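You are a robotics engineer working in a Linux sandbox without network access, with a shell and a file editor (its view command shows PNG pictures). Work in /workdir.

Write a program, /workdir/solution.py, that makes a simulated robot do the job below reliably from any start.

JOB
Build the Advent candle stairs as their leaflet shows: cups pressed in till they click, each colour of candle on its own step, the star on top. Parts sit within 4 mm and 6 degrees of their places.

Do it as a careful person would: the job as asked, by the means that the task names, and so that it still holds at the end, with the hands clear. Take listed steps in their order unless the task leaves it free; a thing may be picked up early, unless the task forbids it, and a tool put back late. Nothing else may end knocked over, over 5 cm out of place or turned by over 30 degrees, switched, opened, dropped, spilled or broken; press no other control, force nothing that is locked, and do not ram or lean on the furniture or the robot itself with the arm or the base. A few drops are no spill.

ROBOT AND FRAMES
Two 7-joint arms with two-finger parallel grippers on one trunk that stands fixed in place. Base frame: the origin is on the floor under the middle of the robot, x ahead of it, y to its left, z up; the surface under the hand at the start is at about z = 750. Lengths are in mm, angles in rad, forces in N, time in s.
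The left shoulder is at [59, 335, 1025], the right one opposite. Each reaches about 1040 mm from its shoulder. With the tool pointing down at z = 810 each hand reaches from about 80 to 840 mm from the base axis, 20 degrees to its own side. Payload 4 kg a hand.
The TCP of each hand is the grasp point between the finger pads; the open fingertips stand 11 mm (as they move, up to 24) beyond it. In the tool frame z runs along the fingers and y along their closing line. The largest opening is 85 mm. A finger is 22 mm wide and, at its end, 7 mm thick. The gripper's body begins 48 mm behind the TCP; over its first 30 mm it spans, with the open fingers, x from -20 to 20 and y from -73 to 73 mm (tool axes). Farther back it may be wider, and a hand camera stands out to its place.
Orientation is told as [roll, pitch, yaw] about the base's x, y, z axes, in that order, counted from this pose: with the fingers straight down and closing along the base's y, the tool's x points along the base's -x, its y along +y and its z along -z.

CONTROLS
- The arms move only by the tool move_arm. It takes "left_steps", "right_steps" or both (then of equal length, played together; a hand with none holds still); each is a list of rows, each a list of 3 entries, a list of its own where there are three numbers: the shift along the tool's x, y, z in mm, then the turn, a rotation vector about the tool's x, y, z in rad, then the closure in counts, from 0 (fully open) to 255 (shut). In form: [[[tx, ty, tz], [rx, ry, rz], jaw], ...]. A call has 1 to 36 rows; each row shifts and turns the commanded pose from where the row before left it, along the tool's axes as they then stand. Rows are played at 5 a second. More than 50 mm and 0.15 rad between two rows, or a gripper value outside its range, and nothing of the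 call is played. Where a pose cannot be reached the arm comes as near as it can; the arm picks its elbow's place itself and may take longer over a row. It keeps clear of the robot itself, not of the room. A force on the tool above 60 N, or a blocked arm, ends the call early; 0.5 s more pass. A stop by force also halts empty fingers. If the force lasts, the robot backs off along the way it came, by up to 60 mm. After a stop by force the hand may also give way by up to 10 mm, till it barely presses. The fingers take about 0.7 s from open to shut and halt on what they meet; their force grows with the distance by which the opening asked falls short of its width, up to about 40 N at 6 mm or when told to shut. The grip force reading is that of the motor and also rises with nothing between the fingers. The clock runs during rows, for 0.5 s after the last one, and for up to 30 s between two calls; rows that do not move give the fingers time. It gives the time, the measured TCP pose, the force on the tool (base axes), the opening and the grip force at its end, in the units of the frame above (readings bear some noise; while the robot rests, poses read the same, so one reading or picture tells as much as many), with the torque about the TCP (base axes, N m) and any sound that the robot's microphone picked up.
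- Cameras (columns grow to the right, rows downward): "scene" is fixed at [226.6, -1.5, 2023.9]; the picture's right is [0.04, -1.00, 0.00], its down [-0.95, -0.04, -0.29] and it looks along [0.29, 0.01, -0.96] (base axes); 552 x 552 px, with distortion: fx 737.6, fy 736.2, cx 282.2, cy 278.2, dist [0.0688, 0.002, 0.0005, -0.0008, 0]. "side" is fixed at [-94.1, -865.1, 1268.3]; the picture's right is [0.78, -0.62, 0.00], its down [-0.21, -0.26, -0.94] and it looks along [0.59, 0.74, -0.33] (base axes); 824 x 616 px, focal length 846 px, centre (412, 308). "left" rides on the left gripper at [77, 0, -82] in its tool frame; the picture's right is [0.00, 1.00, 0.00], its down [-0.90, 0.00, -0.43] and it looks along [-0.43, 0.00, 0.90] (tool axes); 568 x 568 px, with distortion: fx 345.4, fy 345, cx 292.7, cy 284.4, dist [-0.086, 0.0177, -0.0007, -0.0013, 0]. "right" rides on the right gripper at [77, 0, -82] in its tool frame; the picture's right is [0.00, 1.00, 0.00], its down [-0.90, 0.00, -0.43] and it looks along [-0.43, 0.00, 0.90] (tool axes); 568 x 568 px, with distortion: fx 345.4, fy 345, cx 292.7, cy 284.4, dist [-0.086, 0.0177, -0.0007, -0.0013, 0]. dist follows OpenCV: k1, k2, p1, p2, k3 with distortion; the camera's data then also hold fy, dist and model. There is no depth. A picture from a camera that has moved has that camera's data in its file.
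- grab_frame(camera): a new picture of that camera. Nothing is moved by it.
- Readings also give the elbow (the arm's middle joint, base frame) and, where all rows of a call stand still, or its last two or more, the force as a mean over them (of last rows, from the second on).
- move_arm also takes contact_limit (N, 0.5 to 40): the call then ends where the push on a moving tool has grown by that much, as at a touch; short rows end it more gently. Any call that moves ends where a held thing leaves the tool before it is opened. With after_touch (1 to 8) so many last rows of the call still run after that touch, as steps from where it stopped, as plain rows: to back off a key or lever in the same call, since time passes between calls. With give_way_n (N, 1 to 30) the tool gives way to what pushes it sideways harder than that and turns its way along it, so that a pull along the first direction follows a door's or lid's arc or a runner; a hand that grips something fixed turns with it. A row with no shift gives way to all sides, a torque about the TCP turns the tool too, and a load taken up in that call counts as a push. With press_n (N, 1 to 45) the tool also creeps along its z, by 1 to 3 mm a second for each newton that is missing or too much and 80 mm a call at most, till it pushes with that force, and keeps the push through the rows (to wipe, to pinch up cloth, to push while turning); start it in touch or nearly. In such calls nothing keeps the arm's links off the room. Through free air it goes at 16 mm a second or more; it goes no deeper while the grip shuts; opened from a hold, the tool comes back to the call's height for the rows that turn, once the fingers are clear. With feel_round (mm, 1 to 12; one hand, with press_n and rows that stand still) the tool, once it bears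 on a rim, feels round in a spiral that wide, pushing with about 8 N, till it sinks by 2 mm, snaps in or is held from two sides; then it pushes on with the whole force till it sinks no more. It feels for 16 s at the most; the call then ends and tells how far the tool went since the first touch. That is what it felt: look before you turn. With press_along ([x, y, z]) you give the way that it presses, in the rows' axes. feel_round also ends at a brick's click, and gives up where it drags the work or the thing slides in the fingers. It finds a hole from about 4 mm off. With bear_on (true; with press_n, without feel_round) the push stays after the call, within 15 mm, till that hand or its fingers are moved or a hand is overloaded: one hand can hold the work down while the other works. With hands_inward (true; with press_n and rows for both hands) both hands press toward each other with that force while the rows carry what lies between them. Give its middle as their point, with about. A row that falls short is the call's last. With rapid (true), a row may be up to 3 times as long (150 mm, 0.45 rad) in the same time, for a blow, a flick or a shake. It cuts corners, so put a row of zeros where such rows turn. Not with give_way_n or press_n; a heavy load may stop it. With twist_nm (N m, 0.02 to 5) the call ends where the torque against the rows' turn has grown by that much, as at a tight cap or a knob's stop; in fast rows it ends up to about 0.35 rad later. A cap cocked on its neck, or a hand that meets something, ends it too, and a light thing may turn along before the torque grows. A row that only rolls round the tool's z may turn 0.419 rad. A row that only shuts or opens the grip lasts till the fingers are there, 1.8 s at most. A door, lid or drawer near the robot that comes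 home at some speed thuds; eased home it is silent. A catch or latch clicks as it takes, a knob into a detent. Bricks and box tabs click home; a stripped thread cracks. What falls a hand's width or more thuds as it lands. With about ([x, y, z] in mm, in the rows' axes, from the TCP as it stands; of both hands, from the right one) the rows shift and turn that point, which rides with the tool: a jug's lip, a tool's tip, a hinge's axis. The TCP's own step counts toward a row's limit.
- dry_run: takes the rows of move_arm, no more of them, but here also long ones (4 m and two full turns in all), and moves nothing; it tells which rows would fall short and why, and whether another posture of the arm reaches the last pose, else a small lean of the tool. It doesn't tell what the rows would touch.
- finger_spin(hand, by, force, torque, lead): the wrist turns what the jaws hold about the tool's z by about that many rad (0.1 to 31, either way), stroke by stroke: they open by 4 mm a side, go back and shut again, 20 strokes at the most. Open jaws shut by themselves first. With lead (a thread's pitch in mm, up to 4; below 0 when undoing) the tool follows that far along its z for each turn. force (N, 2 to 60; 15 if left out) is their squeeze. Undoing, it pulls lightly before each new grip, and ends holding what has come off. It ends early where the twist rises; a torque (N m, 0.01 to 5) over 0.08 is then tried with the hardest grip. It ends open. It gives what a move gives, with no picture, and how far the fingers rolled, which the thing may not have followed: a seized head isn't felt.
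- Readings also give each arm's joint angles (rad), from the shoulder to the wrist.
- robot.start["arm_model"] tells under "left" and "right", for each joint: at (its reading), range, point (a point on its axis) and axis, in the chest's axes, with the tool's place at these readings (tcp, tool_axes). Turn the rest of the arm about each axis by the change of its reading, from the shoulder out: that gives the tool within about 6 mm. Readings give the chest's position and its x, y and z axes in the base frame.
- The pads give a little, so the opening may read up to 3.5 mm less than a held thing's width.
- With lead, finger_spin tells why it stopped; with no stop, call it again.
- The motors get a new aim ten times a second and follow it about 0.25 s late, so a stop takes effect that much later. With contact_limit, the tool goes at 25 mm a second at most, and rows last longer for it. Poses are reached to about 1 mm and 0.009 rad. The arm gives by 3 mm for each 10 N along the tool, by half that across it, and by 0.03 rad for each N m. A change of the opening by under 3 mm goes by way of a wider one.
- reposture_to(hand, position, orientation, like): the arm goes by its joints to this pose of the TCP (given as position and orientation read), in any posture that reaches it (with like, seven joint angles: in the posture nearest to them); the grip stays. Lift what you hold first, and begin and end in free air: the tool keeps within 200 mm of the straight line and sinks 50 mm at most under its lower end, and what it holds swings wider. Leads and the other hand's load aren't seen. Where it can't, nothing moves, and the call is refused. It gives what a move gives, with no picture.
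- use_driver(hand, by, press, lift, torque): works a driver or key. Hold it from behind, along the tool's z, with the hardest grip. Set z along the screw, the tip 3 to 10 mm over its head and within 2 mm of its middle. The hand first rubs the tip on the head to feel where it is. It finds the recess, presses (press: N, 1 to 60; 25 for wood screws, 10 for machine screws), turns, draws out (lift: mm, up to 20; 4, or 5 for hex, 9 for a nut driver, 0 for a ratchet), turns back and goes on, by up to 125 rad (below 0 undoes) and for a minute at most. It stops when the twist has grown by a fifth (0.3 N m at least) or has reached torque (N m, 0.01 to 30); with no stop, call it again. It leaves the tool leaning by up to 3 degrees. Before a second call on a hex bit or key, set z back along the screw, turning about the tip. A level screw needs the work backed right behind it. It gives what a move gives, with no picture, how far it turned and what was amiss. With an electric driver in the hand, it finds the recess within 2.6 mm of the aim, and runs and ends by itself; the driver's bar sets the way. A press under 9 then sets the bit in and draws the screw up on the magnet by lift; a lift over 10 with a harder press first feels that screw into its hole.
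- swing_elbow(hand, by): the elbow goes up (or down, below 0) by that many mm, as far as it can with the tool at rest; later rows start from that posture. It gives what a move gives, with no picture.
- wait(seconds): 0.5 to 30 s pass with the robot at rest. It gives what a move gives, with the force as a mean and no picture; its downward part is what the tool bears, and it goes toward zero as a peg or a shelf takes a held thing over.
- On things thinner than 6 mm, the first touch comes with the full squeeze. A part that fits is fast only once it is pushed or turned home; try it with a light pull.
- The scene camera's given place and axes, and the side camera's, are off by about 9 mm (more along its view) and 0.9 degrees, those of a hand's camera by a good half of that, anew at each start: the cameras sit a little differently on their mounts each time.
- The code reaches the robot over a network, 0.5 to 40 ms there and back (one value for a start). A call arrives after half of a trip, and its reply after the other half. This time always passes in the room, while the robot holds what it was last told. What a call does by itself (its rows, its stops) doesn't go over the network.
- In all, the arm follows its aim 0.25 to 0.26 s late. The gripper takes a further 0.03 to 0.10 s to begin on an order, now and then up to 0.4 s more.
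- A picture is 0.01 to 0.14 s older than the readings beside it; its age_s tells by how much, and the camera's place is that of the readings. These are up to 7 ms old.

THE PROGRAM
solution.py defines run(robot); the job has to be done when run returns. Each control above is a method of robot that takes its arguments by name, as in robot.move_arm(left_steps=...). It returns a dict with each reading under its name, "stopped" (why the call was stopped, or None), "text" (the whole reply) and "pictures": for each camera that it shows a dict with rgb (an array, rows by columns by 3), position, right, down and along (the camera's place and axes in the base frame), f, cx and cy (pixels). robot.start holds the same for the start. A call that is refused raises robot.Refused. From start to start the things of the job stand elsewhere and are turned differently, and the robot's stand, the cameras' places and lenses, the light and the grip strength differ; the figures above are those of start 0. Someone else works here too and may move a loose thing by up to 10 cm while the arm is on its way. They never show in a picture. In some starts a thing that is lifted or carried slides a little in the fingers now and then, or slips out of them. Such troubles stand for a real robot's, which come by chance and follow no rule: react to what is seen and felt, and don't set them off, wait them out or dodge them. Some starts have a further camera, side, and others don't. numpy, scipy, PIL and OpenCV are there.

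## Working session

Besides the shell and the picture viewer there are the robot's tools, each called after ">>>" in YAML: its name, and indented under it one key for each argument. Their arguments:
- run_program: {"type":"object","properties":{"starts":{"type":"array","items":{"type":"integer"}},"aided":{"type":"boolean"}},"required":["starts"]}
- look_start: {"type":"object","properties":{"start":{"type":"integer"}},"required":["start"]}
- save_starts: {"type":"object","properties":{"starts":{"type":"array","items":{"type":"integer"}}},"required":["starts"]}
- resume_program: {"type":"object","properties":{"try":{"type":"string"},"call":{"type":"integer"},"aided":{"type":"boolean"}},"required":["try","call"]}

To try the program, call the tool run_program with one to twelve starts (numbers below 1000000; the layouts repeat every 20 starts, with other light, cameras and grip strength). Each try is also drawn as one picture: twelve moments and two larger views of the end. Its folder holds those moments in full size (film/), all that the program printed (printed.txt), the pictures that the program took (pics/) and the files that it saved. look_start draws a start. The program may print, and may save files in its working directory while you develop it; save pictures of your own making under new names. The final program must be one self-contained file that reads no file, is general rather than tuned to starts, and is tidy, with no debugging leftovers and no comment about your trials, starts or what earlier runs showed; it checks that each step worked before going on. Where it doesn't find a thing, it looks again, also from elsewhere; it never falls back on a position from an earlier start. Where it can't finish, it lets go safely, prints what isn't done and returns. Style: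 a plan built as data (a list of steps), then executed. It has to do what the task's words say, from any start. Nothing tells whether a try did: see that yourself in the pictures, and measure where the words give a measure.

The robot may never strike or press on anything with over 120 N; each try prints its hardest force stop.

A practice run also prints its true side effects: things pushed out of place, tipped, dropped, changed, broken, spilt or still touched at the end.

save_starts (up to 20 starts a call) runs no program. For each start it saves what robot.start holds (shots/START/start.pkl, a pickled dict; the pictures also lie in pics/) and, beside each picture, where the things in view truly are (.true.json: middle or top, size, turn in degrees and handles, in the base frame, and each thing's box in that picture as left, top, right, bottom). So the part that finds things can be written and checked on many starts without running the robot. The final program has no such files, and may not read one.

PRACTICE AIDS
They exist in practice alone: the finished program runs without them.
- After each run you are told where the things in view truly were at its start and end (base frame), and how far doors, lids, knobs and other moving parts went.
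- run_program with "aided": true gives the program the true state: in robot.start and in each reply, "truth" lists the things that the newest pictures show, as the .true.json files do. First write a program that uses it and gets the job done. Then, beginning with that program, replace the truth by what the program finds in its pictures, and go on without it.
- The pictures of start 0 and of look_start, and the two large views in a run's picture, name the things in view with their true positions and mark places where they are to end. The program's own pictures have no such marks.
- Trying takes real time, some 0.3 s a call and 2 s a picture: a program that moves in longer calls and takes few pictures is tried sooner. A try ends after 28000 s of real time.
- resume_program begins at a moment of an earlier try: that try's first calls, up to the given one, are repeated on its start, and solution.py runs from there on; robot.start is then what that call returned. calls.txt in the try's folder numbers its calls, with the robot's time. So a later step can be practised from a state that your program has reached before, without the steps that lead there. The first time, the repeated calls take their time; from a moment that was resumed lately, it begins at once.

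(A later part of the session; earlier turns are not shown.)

>>> run_program:
  starts: [182,183,184,185,186,187,188,189,190,191]

```text
start 182: the program ran to its end; ended at 470 s after 311 calls; force stops 0; side effects: none; picture: runs/033_start182/film.png
truly, at the start (base frame, mm): stepped holder middle [531.0, -183.0, 786.0], turned -90.0 degrees; advent candle middle [381.0, 122.0, 808.0], turned 84.0 degrees; advent candle middle [397.0, -259.0, 808.0], turned 114.0 degrees; advent candle middle [326.0, 128.0, 808.0], turned 84.0 degrees; advent candle middle [436.0, 117.0, 808.0], turned 84.0 degrees; wooden star middle [324.0, -291.0, 808.0], turned -66.0 degrees; candle cup middle [452.0, -95.0, 768.0], turned 46.0 degrees; candle cup middle [465.0, -3.0, 768.0], turned 130.0 degrees; candle cup middle [244.0, -2.0, 768.0], turned -59.0 degrees; candle cup middle [417.0, -166.0, 768.0], turned -35.0 degrees; candle block middle [381.0, 122.0, 765.0], turned -96.0 degrees; star block middle [361.0, -275.0, 765.0], turned -66.0 degrees; mould seal middle [440.0, -490.0, 770.0], turned 90.0 degrees; seal rest middle [440.0, -490.0, 761.0], turned 90.0 degrees; candle stairs leaflet middle [695.0, -5.0, 883.0], turned -85.0 degrees; lower mould half middle [340.0, -530.0, 770.0], turned 90.0 degrees
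truly, at the end (base frame, mm): stepped holder middle [530.0, -183.0, 786.0], turned -90.0 degrees; advent candle middle [530.0, -88.0, 828.0], turned 75.0 degrees; advent candle middle [530.0, -136.0, 840.0], turned 120.0 degrees; advent candle middle [531.0, -183.0, 852.0], turned 79.0 degrees; advent candle middle [531.0, -231.0, 864.0], turned 90.0 degrees; wooden star middle [530.0, -280.0, 850.0], turned 90.0 degrees; candle cup middle [530.0, -183.0, 804.0], turned 46.0 degrees; candle cup middle [530.0, -135.0, 792.0], turned 129.0 degrees; candle cup middle [530.0, -87.0, 780.0], turned 17.0 degrees; candle cup middle [530.0, -231.0, 816.0], turned -30.0 degrees; lower mould half middle [340.0, -530.0, 770.0], turned 90.0 degrees; upper mould half middle [320.0, -650.0, 774.0], turned 90.0 degrees; wick pin middle [480.0, -779.0, 807.0], turned 90.0 degrees; mould seal middle [440.0, -490.0, 770.0], turned 90.0 degrees; brown carton back top flap middle [474.0, 620.0, 761.0], turned to 0.0 degrees (shut 90.0, open 0.0); brown carton right top flap middle [470.0, 590.0, 754.0], turned to -0.0 degrees (shut 90.0, open 0.0)
truly, parts that move: brown carton back wall turns from 90 (shut) to 0 (open) degrees: 178 at the start, 178 to 178 on the way, 178 at the end; brown carton right wall turns from 90 (shut) to 0 (open) degrees: 2 at the start, 2 to 2 on the way, 2 at the end; brown carton back top flap turns from 90 (shut) to 0 (open) degrees: 0 at the start, 0 to 0 on the way, 0 at the end; brown carton right top flap turns from 90 (shut) to 0 (open) degrees: -0 at the start, -0 to -0 on the way, -0 at the end; brown carton back bottom flap turns from 90 (shut) to 0 (open) degrees: 0 at the start, 0 to 0 on the way, 0 at the end
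The candle stairs are built.

start 183: the program ran to its end; ended at 479 s after 333 calls; force stops 0; side effects: none; picture: runs/033_start183/film.png
truly, at the start (base frame, mm): stepped holder middle [483.0, 88.0, 786.0], turned -84.0 degrees; advent candle middle [367.0, 274.0, 808.0], turned 98.0 degrees; advent candle middle [484.0, -127.0, 808.0], turned 96.0 degrees; advent candle middle [312.0, 266.0, 808.0], turned 98.0 degrees; advent candle middle [421.0, 282.0, 808.0], turned 98.0 degrees; wooden star middle [404.0, -135.0, 808.0], turned -84.0 degrees; candle cup middle [290.0, 135.0, 768.0], turned -20.0 degrees; candle cup middle [466.0, -261.0, 768.0], turned -25.0 degrees; candle cup middle [584.0, -66.0, 768.0], turned 172.0 degrees; candle cup middle [569.0, 73.0, 768.0], turned -15.0 degrees; candle block middle [367.0, 274.0, 765.0], turned -82.0 degrees; star block middle [444.0, -131.0, 765.0], turned -84.0 degrees; cup block middle [360.0, 70.0, 761.0], turned -90.0 degrees; mould seal middle [490.0, -340.0, 770.0], turned 90.0 degrees; seal rest middle [490.0, -340.0, 761.0], turned 90.0 degrees; candle stairs leaflet middle [780.0, 20.0, 883.0], turned -84.0 degrees
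truly, at the end (base frame, mm): stepped holder middle [482.0, 87.0, 786.0], turned -84.0 degrees; advent candle middle [471.0, 182.0, 828.0], turned 96.0 degrees; advent candle middle [477.0, 134.0, 840.0], turned 97.0 degrees; advent candle middle [482.0, 88.0, 852.0], turned 141.0 degrees; advent candle middle [487.0, 40.0, 864.0], turned 96.0 degrees; wooden star middle [493.0, -8.0, 850.0], turned -84.0 degrees; candle cup middle [471.0, 183.0, 780.0], turned -24.0 degrees; candle cup middle [488.0, 40.0, 816.0], turned -18.0 degrees; candle cup middle [482.0, 87.0, 804.0], turned 161.0 degrees; candle cup middle [477.0, 135.0, 792.0], turned -84.0 degrees; wick pin middle [530.0, -629.0, 807.0], turned 90.0 degrees; red tape gun middle [458.0, 537.0, 779.0], turned 5.0 degrees; upper mould half middle [370.0, -500.0, 774.0], turned 90.0 degrees; brown carton right bottom flap middle [360.0, 740.0, 754.0], turned to -0.0 degrees (shut 90.0, open 0.0); pin block middle [530.0, -630.0, 767.0], turned -90.0 degrees; brown carton back bottom flap middle [356.0, 770.0, 761.0], turned to 0.0 degrees (shut 90.0, open 0.0)
truly, parts that move: brown carton right bottom flap turns from 90 (shut) to 0 (open) degrees: -0 at the start, -0 to -0 on the way, -0 at the end; brown carton back bottom flap turns from 90 (shut) to 0 (open) degrees: 0 at the start, 0 to 0 on the way, 0 at the end; brown carton right wall turns from 90 (shut) to 0 (open) degrees: 2 at the start, 2 to 2 on the way, 2 at the end; brown carton back wall turns from 90 (shut) to 0 (open) degrees: 178 at the start, 178 to 178 on the way, 178 at the end
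The candle stairs are built.

start 184: the program ran to its end; ended at 485 s after 327 calls; force stops 0; side effects: none; picture: runs/033_start184/film.png
truly, at the start (base frame, mm): stepped holder middle [524.0, -3.0, 786.0], turned -118.0 degrees; advent candle middle [350.0, 186.0, 808.0], turned 90.0 degrees; advent candle middle [587.0, -271.0, 808.0], turned 123.0 degrees; advent candle middle [295.0, 186.0, 808.0], turned 90.0 degrees; advent candle middle [405.0, 186.0, 808.0], turned 90.0 degrees; wooden star middle [520.0, -315.0, 808.0], turned -57.0 degrees; candle cup middle [460.0, 299.0, 768.0], turned -54.0 degrees; candle cup middle [304.0, -299.0, 768.0], turned 118.0 degrees; candle cup middle [294.0, -69.0, 768.0], turned -44.0 degrees; candle cup middle [341.0, -221.0, 768.0], turned 170.0 degrees; cup block middle [360.0, -30.0, 761.0], turned -90.0 degrees; candle block middle [350.0, 186.0, 765.0], turned -90.0 degrees; star block middle [554.0, -293.0, 765.0], turned -57.0 degrees; red tape gun middle [458.0, 437.0, 779.0], turned 5.0 degrees; mould seal middle [490.0, -440.0, 770.0], turned 90.0 degrees; candle stairs leaflet middle [775.0, 7.0, 883.0], turned -85.0 degrees
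truly, at the end (base frame, mm): stepped holder middle [525.0, -3.0, 786.0], turned -118.0 degrees; advent candle middle [570.0, 81.0, 828.0], turned 91.0 degrees; advent candle middle [548.0, 39.0, 840.0], turned 122.0 degrees; advent candle middle [525.0, -4.0, 852.0], turned 67.0 degrees; advent candle middle [502.0, -46.0, 864.0], turned 92.0 degrees; wooden star middle [479.0, -88.0, 850.0], turned -118.0 degrees; candle cup middle [570.0, 81.0, 780.0], turned -54.0 degrees; candle cup middle [502.0, -46.0, 816.0], turned 31.0 degrees; candle cup middle [547.0, 39.0, 792.0], turned 26.0 degrees; candle cup middle [525.0, -3.0, 804.0], turned -180.0 degrees; upper mould half middle [370.0, -600.0, 774.0], turned 90.0 degrees; wick pin middle [530.0, -729.0, 807.0], turned 90.0 degrees; brown carton back bottom flap middle [356.0, 670.0, 761.0], turned to 0.0 degrees (shut 90.0, open 0.0); brown carton right bottom flap middle [360.0, 640.0, 754.0], turned to -0.0 degrees (shut 90.0, open 0.0); lower mould half middle [390.0, -480.0, 770.0], turned 90.0 degrees; brown carton back wall middle [440.0, 670.0, 761.0], turned to 178.0 degrees (shut 90.0, open 0.0)
truly, parts that move: brown carton back bottom flap turns from 90 (shut) to 0 (open) degrees: 0 at the start, 0 to 0 on the way, 0 at the end; brown carton right bottom flap turns from 90 (shut) to 0 (open) degrees: -0 at the start, -0 to -0 on the way, -0 at the end; brown carton back wall turns from 90 (shut) to 0 (open) degrees: 178 at the start, 178 to 178 on the way, 178 at the end; brown carton right wall turns from 90 (shut) to 0 (open) degrees: 2 at the start, 2 to 2 on the way, 2 at the end; brown carton right top flap turns from 90 (shut) to 0 (open) degrees: -0 at the start, -0 to -0 on the way, -0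 at the end
The candle stairs are built.

start 185: the program ran to its end; ended at 474 s after 333 calls; force stops 0; side effects: none; picture: runs/033_start185/film.png
truly, at the start (base frame, mm): stepped holder middle [472.0, 111.0, 786.0], turned -103.0 degrees; advent candle middle [437.0, 322.0, 808.0], turned 114.0 degrees; advent candle middle [489.0, -156.0, 808.0], turned 117.0 degrees; advent candle middle [387.0, 299.0, 808.0], turned 114.0 degrees; advent candle middle [487.0, 344.0, 808.0], turned 114.0 degrees; wooden star middle [418.0, -192.0, 808.0], turned -63.0 degrees; candle cup middle [361.0, -21.0, 768.0], turned 32.0 degrees; candle cup middle [293.0, -121.0, 768.0], turned -43.0 degrees; candle cup middle [451.0, -62.0, 768.0], turned 159.0 degrees; candle cup middle [378.0, 188.0, 768.0], turned -98.0 degrees; star block middle [454.0, -174.0, 765.0], turned -63.0 degrees; candle block middle [437.0, 322.0, 765.0], turned -66.0 degrees; mould seal middle [440.0, -340.0, 770.0], turned 90.0 degrees; seal rest middle [440.0, -340.0, 761.0], turned 90.0 degrees; candle stairs leaflet middle [673.0, 96.0, 883.0], turned -87.0 degrees; cup block middle [310.0, 70.0, 761.0], turned -90.0 degrees
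truly, at the end (base frame, mm): stepped holder middle [472.0, 112.0, 786.0], turned -102.0 degrees; advent candle middle [493.0, 205.0, 828.0], turned 107.0 degrees; advent candle middle [482.0, 158.0, 840.0], turned 96.0 degrees; advent candle middle [472.0, 111.0, 852.0], turned 107.0 degrees; advent candle middle [461.0, 65.0, 864.0], turned 116.0 degrees; wooden star middle [451.0, 18.0, 850.0], turned -102.0 degrees; candle cup middle [482.0, 158.0, 792.0], turned 98.0 degrees; candle cup middle [461.0, 65.0, 816.0], turned -42.0 degrees; candle cup middle [472.0, 112.0, 804.0], turned 166.0 degrees; candle cup middle [492.0, 205.0, 780.0], turned -101.0 degrees; wick pin middle [480.0, -629.0, 807.0], turned 90.0 degrees; red tape gun middle [408.0, 537.0, 779.0], turned 5.0 degrees; upper mould half middle [320.0, -500.0, 774.0], turned 90.0 degrees; pin block middle [480.0, -630.0, 767.0], turned -90.0 degrees; brown carton right wall middle [390.0, 740.0, 754.0], turned to 2.0 degrees (shut 90.0, open 0.0); brown carton right bottom flap middle [310.0, 740.0, 754.0], turned to -0.0 degrees (shut 90.0, open 0.0)
truly, parts that move: brown carton right wall turns from 90 (shut) to 0 (open) degrees: 2 at the start, 2 to 2 on the way, 2 at the end; brown carton right bottom flap turns from 90 (shut) to 0 (open) degrees: -0 at the start, -0 to -0 on the way, -0 at the end; brown carton back wall turns from 90 (shut) to 0 (open) degrees: 178 at the start, 178 to 178 on the way, 178 at the end; brown carton back bottom flap turns from 90 (shut) to 0 (open) degrees: 0 at the start, 0 to 0 on the way, 0 at the end
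The candle stairs are built.

start 186: the program ran to its end; ended at 476 s after 330 calls; force stops 0; side effects: none; picture: runs/033_start186/film.png
truly, at the start (base frame, mm): stepped holder middle [477.0, -14.0, 786.0], turned -93.0 degrees; advent candle middle [380.0, 221.0, 808.0], turned 72.0 degrees; advent candle middle [458.0, -296.0, 808.0], turned 71.0 degrees; advent candle middle [328.0, 238.0, 808.0], turned 72.0 degrees; advent candle middle [433.0, 204.0, 808.0], turned 72.0 degrees; wooden star middle [382.0, -270.0, 808.0], turned -109.0 degrees; candle cup middle [267.0, -186.0, 768.0], turned -91.0 degrees; candle cup middle [388.0, 124.0, 768.0], turned 142.0 degrees; candle cup middle [396.0, -12.0, 768.0], turned 99.0 degrees; candle cup middle [496.0, -190.0, 768.0], turned -175.0 degrees; star block middle [420.0, -283.0, 765.0], turned -109.0 degrees; mould seal middle [440.0, -440.0, 770.0], turned 90.0 degrees; seal rest middle [440.0, -440.0, 761.0], turned 90.0 degrees; candle block middle [380.0, 221.0, 765.0], turned -108.0 degrees; cup block middle [310.0, -30.0, 761.0], turned -90.0 degrees; candle stairs leaflet middle [713.0, -12.0, 883.0], turned -100.0 degrees
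truly, at the end (base frame, mm): stepped holder middle [477.0, -14.0, 786.0], turned -93.0 degrees; advent candle middle [482.0, 81.0, 828.0], turned 72.0 degrees; advent candle middle [479.0, 34.0, 840.0], turned 72.0 degrees; advent candle middle [477.0, -14.0, 852.0], turned 102.0 degrees; advent candle middle [474.0, -62.0, 864.0], turned 72.0 degrees; wooden star middle [471.0, -110.0, 850.0], turned -94.0 degrees; candle cup middle [474.0, -62.0, 816.0], turned -79.0 degrees; candle cup middle [482.0, 82.0, 780.0], turned 141.0 degrees; candle cup middle [479.0, 34.0, 792.0], turned 61.0 degrees; candle cup middle [477.0, -14.0, 804.0], turned 178.0 degrees; wick pin middle [480.0, -729.0, 807.0], turned 90.0 degrees; upper mould half middle [320.0, -600.0, 774.0], turned 90.0 degrees; brown carton back wall middle [390.0, 670.0, 761.0], turned to 178.0 degrees (shut 90.0, open 0.0); brown carton right wall middle [390.0, 640.0, 754.0], turned to 2.0 degrees (shut 90.0, open 0.0); brown carton right bottom flap middle [310.0, 640.0, 754.0], turned to -0.0 degrees (shut 90.0, open 0.0); brown carton back bottom flap middle [306.0, 670.0, 761.0], turned to 0.0 degrees (shut 90.0, open 0.0)
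truly, parts that move: brown carton back wall turns from 90 (shut) to 0 (open) degrees: 178 at the start, 178 to 178 on the way, 178 at the end; brown carton right wall turns from 90 (shut) to 0 (open) degrees: 2 at the start, 2 to 2 on the way, 2 at the end; brown carton back bottom flap turns from 90 (shut) to 0 (open) degrees: 0 at the start, 0 to 0 on the way, 0 at the end; brown carton right bottom flap turns from 90 (shut) to 0 (open) degrees: -0 at the start, -0 to -0 on the way, -0 at the end; brown carton right top flap turns from 90 (shut) to 0 (open) degrees: -0 at the start, -0 to -0 on the way, -0 at the end
The candle stairs are built.

start 187: the program ran to its end; ended at 539 s after 364 calls; force stops 0; side effects: none; picture: runs/033_start187/film.png
truly, at the start (base frame, mm): stepped holder middle [501.0, -58.0, 786.0], turned -79.0 degrees; advent candle middle [395.0, 159.0, 808.0], turned 112.0 degrees; advent candle middle [494.0, -275.0, 808.0], turned 95.0 degrees; advent candle middle [344.0, 138.0, 808.0], turned 112.0 degrees; advent candle middle [446.0, 180.0, 808.0], turned 112.0 degrees; wooden star middle [414.0, -282.0, 808.0], turned -85.0 degrees; candle cup middle [321.0, 298.0, 768.0], turned -105.0 degrees; candle cup middle [556.0, 228.0, 768.0], turned 174.0 degrees; candle cup middle [279.0, -206.0, 768.0], turned -64.0 degrees; candle cup middle [330.0, -311.0, 768.0], turned -52.0 degrees; star block middle [454.0, -278.0, 765.0], turned -85.0 degrees; candle block middle [395.0, 159.0, 765.0], turned -68.0 degrees; cup block middle [310.0, -30.0, 761.0], turned -90.0 degrees; mould seal middle [440.0, -440.0, 770.0], turned 90.0 degrees; seal rest middle [440.0, -440.0, 761.0], turned 90.0 degrees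; candle stairs leaflet middle [725.0, -45.0, 883.0], turned -105.0 degrees
truly, at the end (base frame, mm): stepped holder middle [500.0, -58.0, 786.0], turned -79.0 degrees; advent candle middle [480.0, 36.0, 828.0], turned 102.0 degrees; advent candle middle [490.0, -12.0, 840.0], turned 102.0 degrees; advent candle middle [500.0, -58.0, 852.0], turned 117.0 degrees; advent candle middle [509.0, -105.0, 864.0], turned 117.0 degrees; wooden star middle [519.0, -152.0, 850.0], turned 101.0 degrees; candle cup middle [481.0, 36.0, 780.0], turned -19.0 degrees; candle cup middle [490.0, -11.0, 792.0], turned 162.0 degrees; candle cup middle [500.0, -58.0, 804.0], turned -79.0 degrees; candle cup middle [509.0, -105.0, 816.0], turned -117.0 degrees; wick pin middle [480.0, -729.0, 807.0], turned 90.0 degrees; upper mould half middle [320.0, -600.0, 774.0], turned 90.0 degrees; brown carton back wall middle [390.0, 670.0, 761.0], turned to 178.0 degrees (shut 90.0, open 0.0); brown carton right wall middle [390.0, 640.0, 754.0], turned to 2.0 degrees (shut 90.0, open 0.0); lower mould half middle [340.0, -480.0, 770.0], turned 90.0 degrees; red tape gun middle [408.0, 437.0, 779.0], turned 5.0 degrees
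truly, parts that move: brown carton back wall turns from 90 (shut) to 0 (open) degrees: 178 at the start, 178 to 178 on the way, 178 at the end; brown carton right wall turns from 90 (shut) to 0 (open) degrees: 2 at the start, 2 to 2 on the way, 2 at the end; brown carton right top flap turns from 90 (shut) to 0 (open) degrees: -0 at the start, -0 to -0 on the way, -0 at the end; brown carton back top flap turns from 90 (shut) to 0 (open) degrees: 0 at the start, 0 to 0 on the way, 0 at the end
cup on step 3: the cup has slipped out of the right hand
The candle stairs are built.

start 188: the program ran to its end; ended at 466 s after 327 calls; force stops 0; side effects: none; picture: runs/033_start188/film.png
truly, at the start (base frame, mm): stepped holder middle [603.0, 45.0, 786.0], turned -71.0 degrees; advent candle middle [614.0, 310.0, 808.0], turned 69.0 degrees; advent candle middle [593.0, -162.0, 808.0], turned 99.0 degrees; advent candle middle [563.0, 330.0, 808.0], turned 69.0 degrees; advent candle middle [665.0, 290.0, 808.0], turned 69.0 degrees; wooden star middle [514.0, -175.0, 808.0], turned -81.0 degrees; candle cup middle [438.0, 315.0, 768.0], turned 109.0 degrees; candle cup middle [490.0, 82.0, 768.0], turned 44.0 degrees; candle cup middle [447.0, 216.0, 768.0], turned -172.0 degrees; candle cup middle [386.0, 247.0, 768.0], turned 177.0 degrees; candle block middle [614.0, 310.0, 765.0], turned -111.0 degrees; star block middle [553.0, -169.0, 765.0], turned -81.0 degrees; red tape gun middle [509.0, 537.0, 779.0], turned 5.0 degrees; cup block middle [410.0, 70.0, 761.0], turned -90.0 degrees; mould seal middle [540.0, -340.0, 770.0], turned 90.0 degrees; seal rest middle [540.0, -340.0, 761.0], turned 90.0 degrees
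truly, at the end (base frame, mm): stepped holder middle [603.0, 45.0, 786.0], turned -71.0 degrees; advent candle middle [572.0, 135.0, 828.0], turned 64.0 degrees; advent candle middle [587.0, 90.0, 840.0], turned 109.0 degrees; advent candle middle [602.0, 44.0, 852.0], turned 64.0 degrees; advent candle middle [619.0, -1.0, 864.0], turned 64.0 degrees; wooden star middle [634.0, -46.0, 850.0], turned -71.0 degrees; candle cup middle [571.0, 135.0, 780.0], turned 113.0 degrees; candle cup middle [619.0, -1.0, 816.0], turned 48.0 degrees; candle cup middle [603.0, 45.0, 804.0], turned -168.0 degrees; candle cup middle [587.0, 90.0, 792.0], turned -178.0 degrees; wick pin middle [579.0, -629.0, 807.0], turned 90.0 degrees; upper mould half middle [420.0, -500.0, 774.0], turned 90.0 degrees; red tape gun middle [509.0, 537.0, 779.0], turned 5.0 degrees; brown carton right wall middle [490.0, 740.0, 754.0], turned to 2.0 degrees (shut 90.0, open 0.0); pin block middle [580.0, -630.0, 767.0], turned -90.0 degrees; lower mould half middle [440.0, -380.0, 770.0], turned 90.0 degrees
truly, parts that move: brown carton right bottom flap turns from 90 (shut) to 0 (open) degrees: -0 at the start, -0 to -0 on the way, -0 at the end; brown carton back bottom flap turns from 90 (shut) to 0 (open) degrees: 0 at the start, 0 to 0 on the way, 0 at the end; brown carton right wall turns from 90 (shut) to 0 (open) degrees: 2 at the start, 2 to 2 on the way, 2 at the end; brown carton back wall turns from 90 (shut) to 0 (open) degrees: 178 at the start, 178 to 178 on the way, 178 at the end; brown carton right top flap turns from 90 (shut) to 0 (open) degrees: -0 at the start, -0 to -0 on the way, -0 at the end
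The candle stairs are built.

start 189: the program ran to its end; ended at 533 s after 359 calls; force stops 0; side effects: none; picture: runs/033_start189/film.png
truly, at the start (base frame, mm): stepped holder middle [470.0, -30.0, 786.0], turned -90.0 degrees; advent candle middle [473.0, 149.0, 808.0], turned 84.0 degrees; advent candle middle [414.0, -275.0, 808.0], turned 85.0 degrees; advent candle middle [418.0, 155.0, 808.0], turned 84.0 degrees; advent candle middle [528.0, 144.0, 808.0], turned 84.0 degrees; wooden star middle [334.0, -268.0, 808.0], turned -95.0 degrees; candle cup middle [330.0, -182.0, 768.0], turned -98.0 degrees; candle cup middle [541.0, -41.0, 768.0], turned 88.0 degrees; candle cup middle [382.0, 39.0, 768.0], turned -25.0 degrees; candle cup middle [272.0, 143.0, 768.0], turned -171.0 degrees; star block middle [374.0, -271.0, 765.0], turned -95.0 degrees; candle block middle [473.0, 149.0, 765.0], turned -96.0 degrees; mould seal middle [440.0, -440.0, 770.0], turned 90.0 degrees; seal rest middle [440.0, -440.0, 761.0], turned 90.0 degrees; cup block middle [310.0, -30.0, 761.0], turned -90.0 degrees; candle stairs leaflet middle [690.0, -50.0, 883.0], turned -87.0 degrees
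truly, at the end (base frame, mm): stepped holder middle [469.0, -30.0, 786.0], turned -90.0 degrees; advent candle middle [468.0, 66.0, 828.0], turned 75.0 degrees; advent candle middle [469.0, 19.0, 840.0], turned 75.0 degrees; advent candle middle [469.0, -30.0, 852.0], turned 91.0 degrees; advent candle middle [470.0, -78.0, 864.0], turned 75.0 degrees; wooden star middle [470.0, -126.0, 850.0], turned 91.0 degrees; candle cup middle [470.0, -78.0, 816.0], turned -95.0 degrees; candle cup middle [469.0, -30.0, 804.0], turned 115.0 degrees; candle cup middle [469.0, 18.0, 792.0], turned -24.0 degrees; candle cup middle [469.0, 66.0, 780.0], turned -167.0 degrees; wick pin middle [480.0, -729.0, 807.0], turned 90.0 degrees; upper mould half middle [320.0, -600.0, 774.0], turned 90.0 degrees; lower mould half middle [340.0, -480.0, 770.0], turned 90.0 degrees; red tape gun middle [408.0, 437.0, 779.0], turned 5.0 degrees; brown carton right top flap middle [470.0, 640.0, 754.0], turned to -0.0 degrees (shut 90.0, open 0.0); brown carton back top flap middle [474.0, 670.0, 761.0], turned to 0.0 degrees (shut 90.0, open 0.0)
truly, parts that move: brown carton right top flap turns from 90 (shut) to 0 (open) degrees: -0 at the start, -0 to -0 on the way, -0 at the end; brown carton back top flap turns from 90 (shut) to 0 (open) degrees: 0 at the start, 0 to 0 on the way, 0 at the end; brown carton back wall turns from 90 (shut) to 0 (open) degrees: 178 at the start, 178 to 178 on the way, 178 at the end; brown carton right wall turns from 90 (shut) to 0 (open) degrees: 2 at the start, 2 to 2 on the way, 2 at the end; brown carton back bottom flap turns from 90 (shut) to 0 (open) degrees: 0 at the start, 0 to 0 on the way, 0 at the end
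cup on step 3: the cup has slipped out of the right hand
The candle stairs are built.

start 190: the program ran to its end; ended at 476 s after 330 calls; force stops 0; side effects: none; picture: runs/033_start190/film.png
truly, at the start (base frame, mm): stepped holder middle [539.0, 126.0, 786.0], turned 96.0 degrees; advent candle middle [579.0, 319.0, 808.0], turned 79.0 degrees; advent candle middle [501.0, -85.0, 808.0], turned 96.0 degrees; advent candle middle [525.0, 329.0, 808.0], turned 79.0 degrees; advent candle middle [633.0, 309.0, 808.0], turned 79.0 degrees; wooden star middle [421.0, -94.0, 808.0], turned -84.0 degrees; candle cup middle [398.0, 301.0, 768.0], turned 43.0 degrees; candle cup middle [672.0, 19.0, 768.0], turned 100.0 degrees; candle cup middle [576.0, 461.0, 768.0], turned -160.0 degrees; candle cup middle [343.0, 174.0, 768.0], turned 78.0 degrees; cup block middle [410.0, 120.0, 761.0], turned -90.0 degrees; red tape gun middle [509.0, 587.0, 779.0], turned 5.0 degrees; star block middle [461.0, -90.0, 765.0], turned -84.0 degrees; brown carton right wall middle [490.0, 790.0, 754.0], turned to 2.0 degrees (shut 90.0, open 0.0); brown carton right bottom flap middle [410.0, 790.0, 754.0], turned to -0.0 degrees (shut 90.0, open 0.0); brown carton right top flap middle [570.0, 790.0, 754.0], turned to -0.0 degrees (shut 90.0, open 0.0)
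truly, at the end (base frame, mm): stepped holder middle [538.0, 126.0, 786.0], turned 96.0 degrees; advent candle middle [548.0, 31.0, 828.0], turned 81.0 degrees; advent candle middle [544.0, 78.0, 840.0], turned 96.0 degrees; advent candle middle [538.0, 125.0, 852.0], turned 80.0 degrees; advent candle middle [533.0, 173.0, 864.0], turned 81.0 degrees; wooden star middle [528.0, 222.0, 850.0], turned -84.0 degrees; candle cup middle [538.0, 126.0, 804.0], turned 48.0 degrees; candle cup middle [548.0, 30.0, 780.0], turned 94.0 degrees; candle cup middle [534.0, 174.0, 816.0], turned -156.0 degrees; candle cup middle [543.0, 78.0, 792.0], turned -21.0 degrees; wick pin middle [579.0, -579.0, 807.0], turned 90.0 degrees; red tape gun middle [509.0, 587.0, 779.0], turned 5.0 degrees; upper mould half middle [420.0, -450.0, 774.0], turned 90.0 degrees; pin block middle [580.0, -580.0, 767.0], turned -90.0 degrees; brown carton right bottom flap middle [410.0, 790.0, 754.0], turned to -0.0 degrees (shut 90.0, open 0.0); brown carton back bottom flap middle [406.0, 820.0, 761.0], turned to 0.0 degrees (shut 90.0, open 0.0)
truly, parts that move: brown carton right wall turns from 90 (shut) to 0 (open) degrees: 2 at the start, 2 to 2 on the way, 2 at the end; brown carton right bottom flap turns from 90 (shut) to 0 (open) degrees: -0 at the start, -0 to -0 on the way, -0 at the end; brown carton right top flap turns from 90 (shut) to 0 (open) degrees: -0 at the start, -0 to -0 on the way, -0 at the end; brown carton back bottom flap turns from 90 (shut) to 0 (open) degrees: 0 at the start, 0 to 0 on the way, 0 at the end; brown carton back top flap turns from 90 (shut) to 0 (open) degrees: 0 at the start, 0 to 0 on the way, 0 at the end
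The candle stairs are built.

start 191: the program ran to its end; ended at 507 s after 349 calls; force stops 0; side effects: none; picture: runs/033_start191/film.png
truly, at the start (base frame, mm): stepped holder middle [542.0, -15.0, 786.0], turned 105.0 degrees; advent candle middle [435.0, 221.0, 808.0], turned 77.0 degrees; advent candle middle [467.0, -247.0, 808.0], turned 105.0 degrees; advent candle middle [382.0, 233.0, 808.0], turned 77.0 degrees; advent candle middle [489.0, 208.0, 808.0], turned 77.0 degrees; wooden star middle [390.0, -268.0, 808.0], turned -75.0 degrees; candle cup middle [362.0, 105.0, 766.0], turned -129.0 degrees; candle cup middle [300.0, 11.0, 768.0], turned -67.0 degrees; candle cup middle [433.0, -17.0, 768.0], turned 168.0 degrees; candle cup middle [564.0, -222.0, 768.0], turned -128.0 degrees; star block middle [429.0, -257.0, 765.0], turned -75.0 degrees; cup block middle [360.0, -30.0, 761.0], turned -90.0 degrees; candle block middle [435.0, 221.0, 765.0], turned -103.0 degrees; candle stairs leaflet middle [781.0, -119.0, 883.0], turned -89.0 degrees; mould seal middle [490.0, -440.0, 770.0], turned 90.0 degrees; red tape gun middle [458.0, 437.0, 779.0], turned 5.0 degrees
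truly, at the end (base frame, mm): stepped holder middle [542.0, -14.0, 786.0], turned 105.0 degrees; advent candle middle [567.0, -108.0, 828.0], turned 45.0 degrees; advent candle middle [554.0, -61.0, 840.0], turned 73.0 degrees; advent candle middle [542.0, -15.0, 852.0], turned 75.0 degrees; advent candle middle [530.0, 32.0, 864.0], turned 75.0 degrees; wooden star middle [517.0, 78.0, 850.0], turned -75.0 degrees; candle cup middle [529.0, 32.0, 816.0], turned 50.0 degrees; candle cup middle [542.0, -14.0, 804.0], turned -134.0 degrees; candle cup middle [554.0, -61.0, 792.0], turned 166.0 degrees; candle cup middle [566.0, -107.0, 780.0], turned -129.0 degrees; upper mould half middle [370.0, -600.0, 774.0], turned 90.0 degrees; wick pin middle [530.0, -729.0, 807.0], turned 90.0 degrees; brown carton back bottom flap middle [356.0, 670.0, 761.0], turned to 0.0 degrees (shut 90.0, open 0.0); brown carton right bottom flap middle [360.0, 640.0, 754.0], turned to -0.0 degrees (shut 90.0, open 0.0); lower mould half middle [390.0, -480.0, 770.0], turned 90.0 degrees; brown carton back wall middle [440.0, 670.0, 761.0], turned to 178.0 degrees (shut 90.0, open 0.0)
truly, parts that move: brown carton back bottom flap turns from 90 (shut) to 0 (open) degrees: 0 at the start, 0 to 0 on the way, 0 at the end; brown carton right bottom flap turns from 90 (shut) to 0 (open) degrees: -0 at the start, -0 to -0 on the way, -0 at the end; brown carton back wall turns from 90 (shut) to 0 (open) degrees: 178 at the start, 178 to 178 on the way, 178 at the end; brown carton right wall turns from 90 (shut) to 0 (open) degrees: 2 at the start, 2 to 2 on the way, 2 at the end
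The candle stairs are built.
```

```bash
cd /workdir && cmp solution.py my/final_v4.py && echo same && python3 -m py_compile solution.py && echo compiles && ls runs | tail -15 && grep -nE "truth|open\(|pickle|imwrite|\.save\(" solution.py | head
```

```text
same
compiles
032_start177
032_start178
032_start179
032_start180
032_start181
033_start182
033_start183
033_start184
033_start185
033_start186
033_start187
033_start188
033_start189
033_start190
033_start191
```

View /workdir/runs/033_start191/film.png

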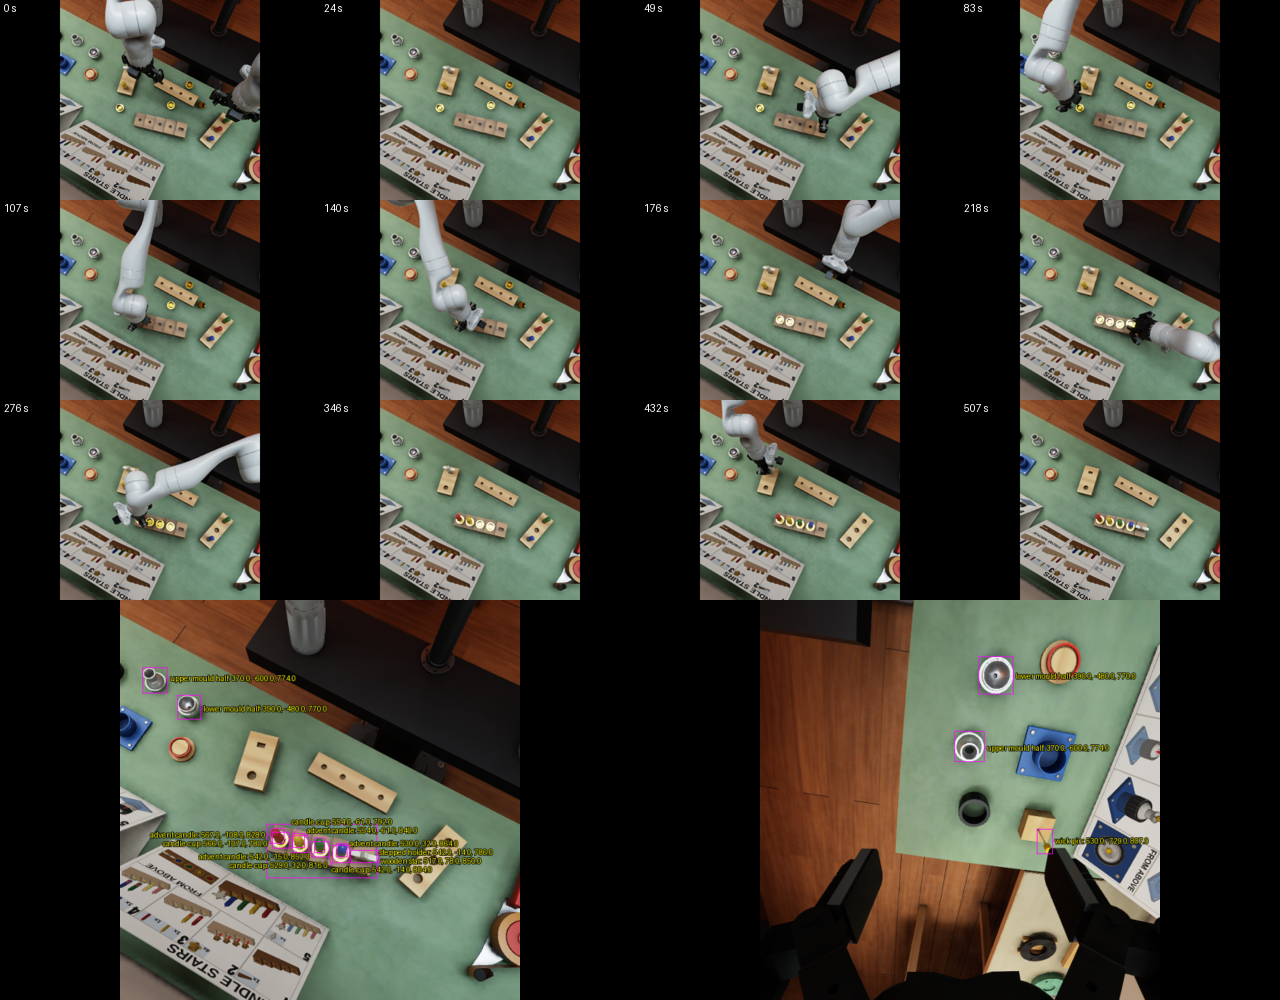

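```bash
cd /workdir && for d in runs/032_* runs/033_*; do echo "== $d"; cat $d/printed.txt | cut -c1-170 | head -14; done
```

```text
== runs/032_start172
The candle stairs are built.
== runs/032_start173
cup on step 1: the cup has slipped out of the right hand
The candle stairs are built.
== runs/032_start174
cup on step 3: the cup is not where it was seen
The candle stairs are built.
== runs/032_start175
The candle stairs are built.
== runs/032_start176
The candle stairs are built.
== runs/032_start177
cup on step 1: the cup is not where it was seen
The candle stairs are built.
== runs/032_start178
The candle stairs are built.
== runs/032_start179
The candle stairs are built.
== runs/032_start180
The candle stairs are built.
== runs/032_start181
cup on step 1: the cup has slipped out of the right hand
cup on step 3: the cup is not where it was seen
cup on step 4: the cup has slipped out of the left hand
cup on step 4: the holder is no longer there
The candle stairs are built.
== runs/033_start182
The candle stairs are built.
== runs/033_start183
The candle stairs are built.
== runs/033_start184
The candle stairs are built.
== runs/033_start185
The candle stairs are built.
== runs/033_start186
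The candle stairs are built.
== runs/033_start187
cup on step 3: the cup has slipped out of the right hand
The candle stairs are built.
== runs/033_start188
The candle stairs are built.
== runs/033_start189
cup on step 3: the cup has slipped out of the right hand
The candle stairs are built.
== runs/033_start190
The candle stairs are built.
== runs/033_start191
The candle stairs are built.
```

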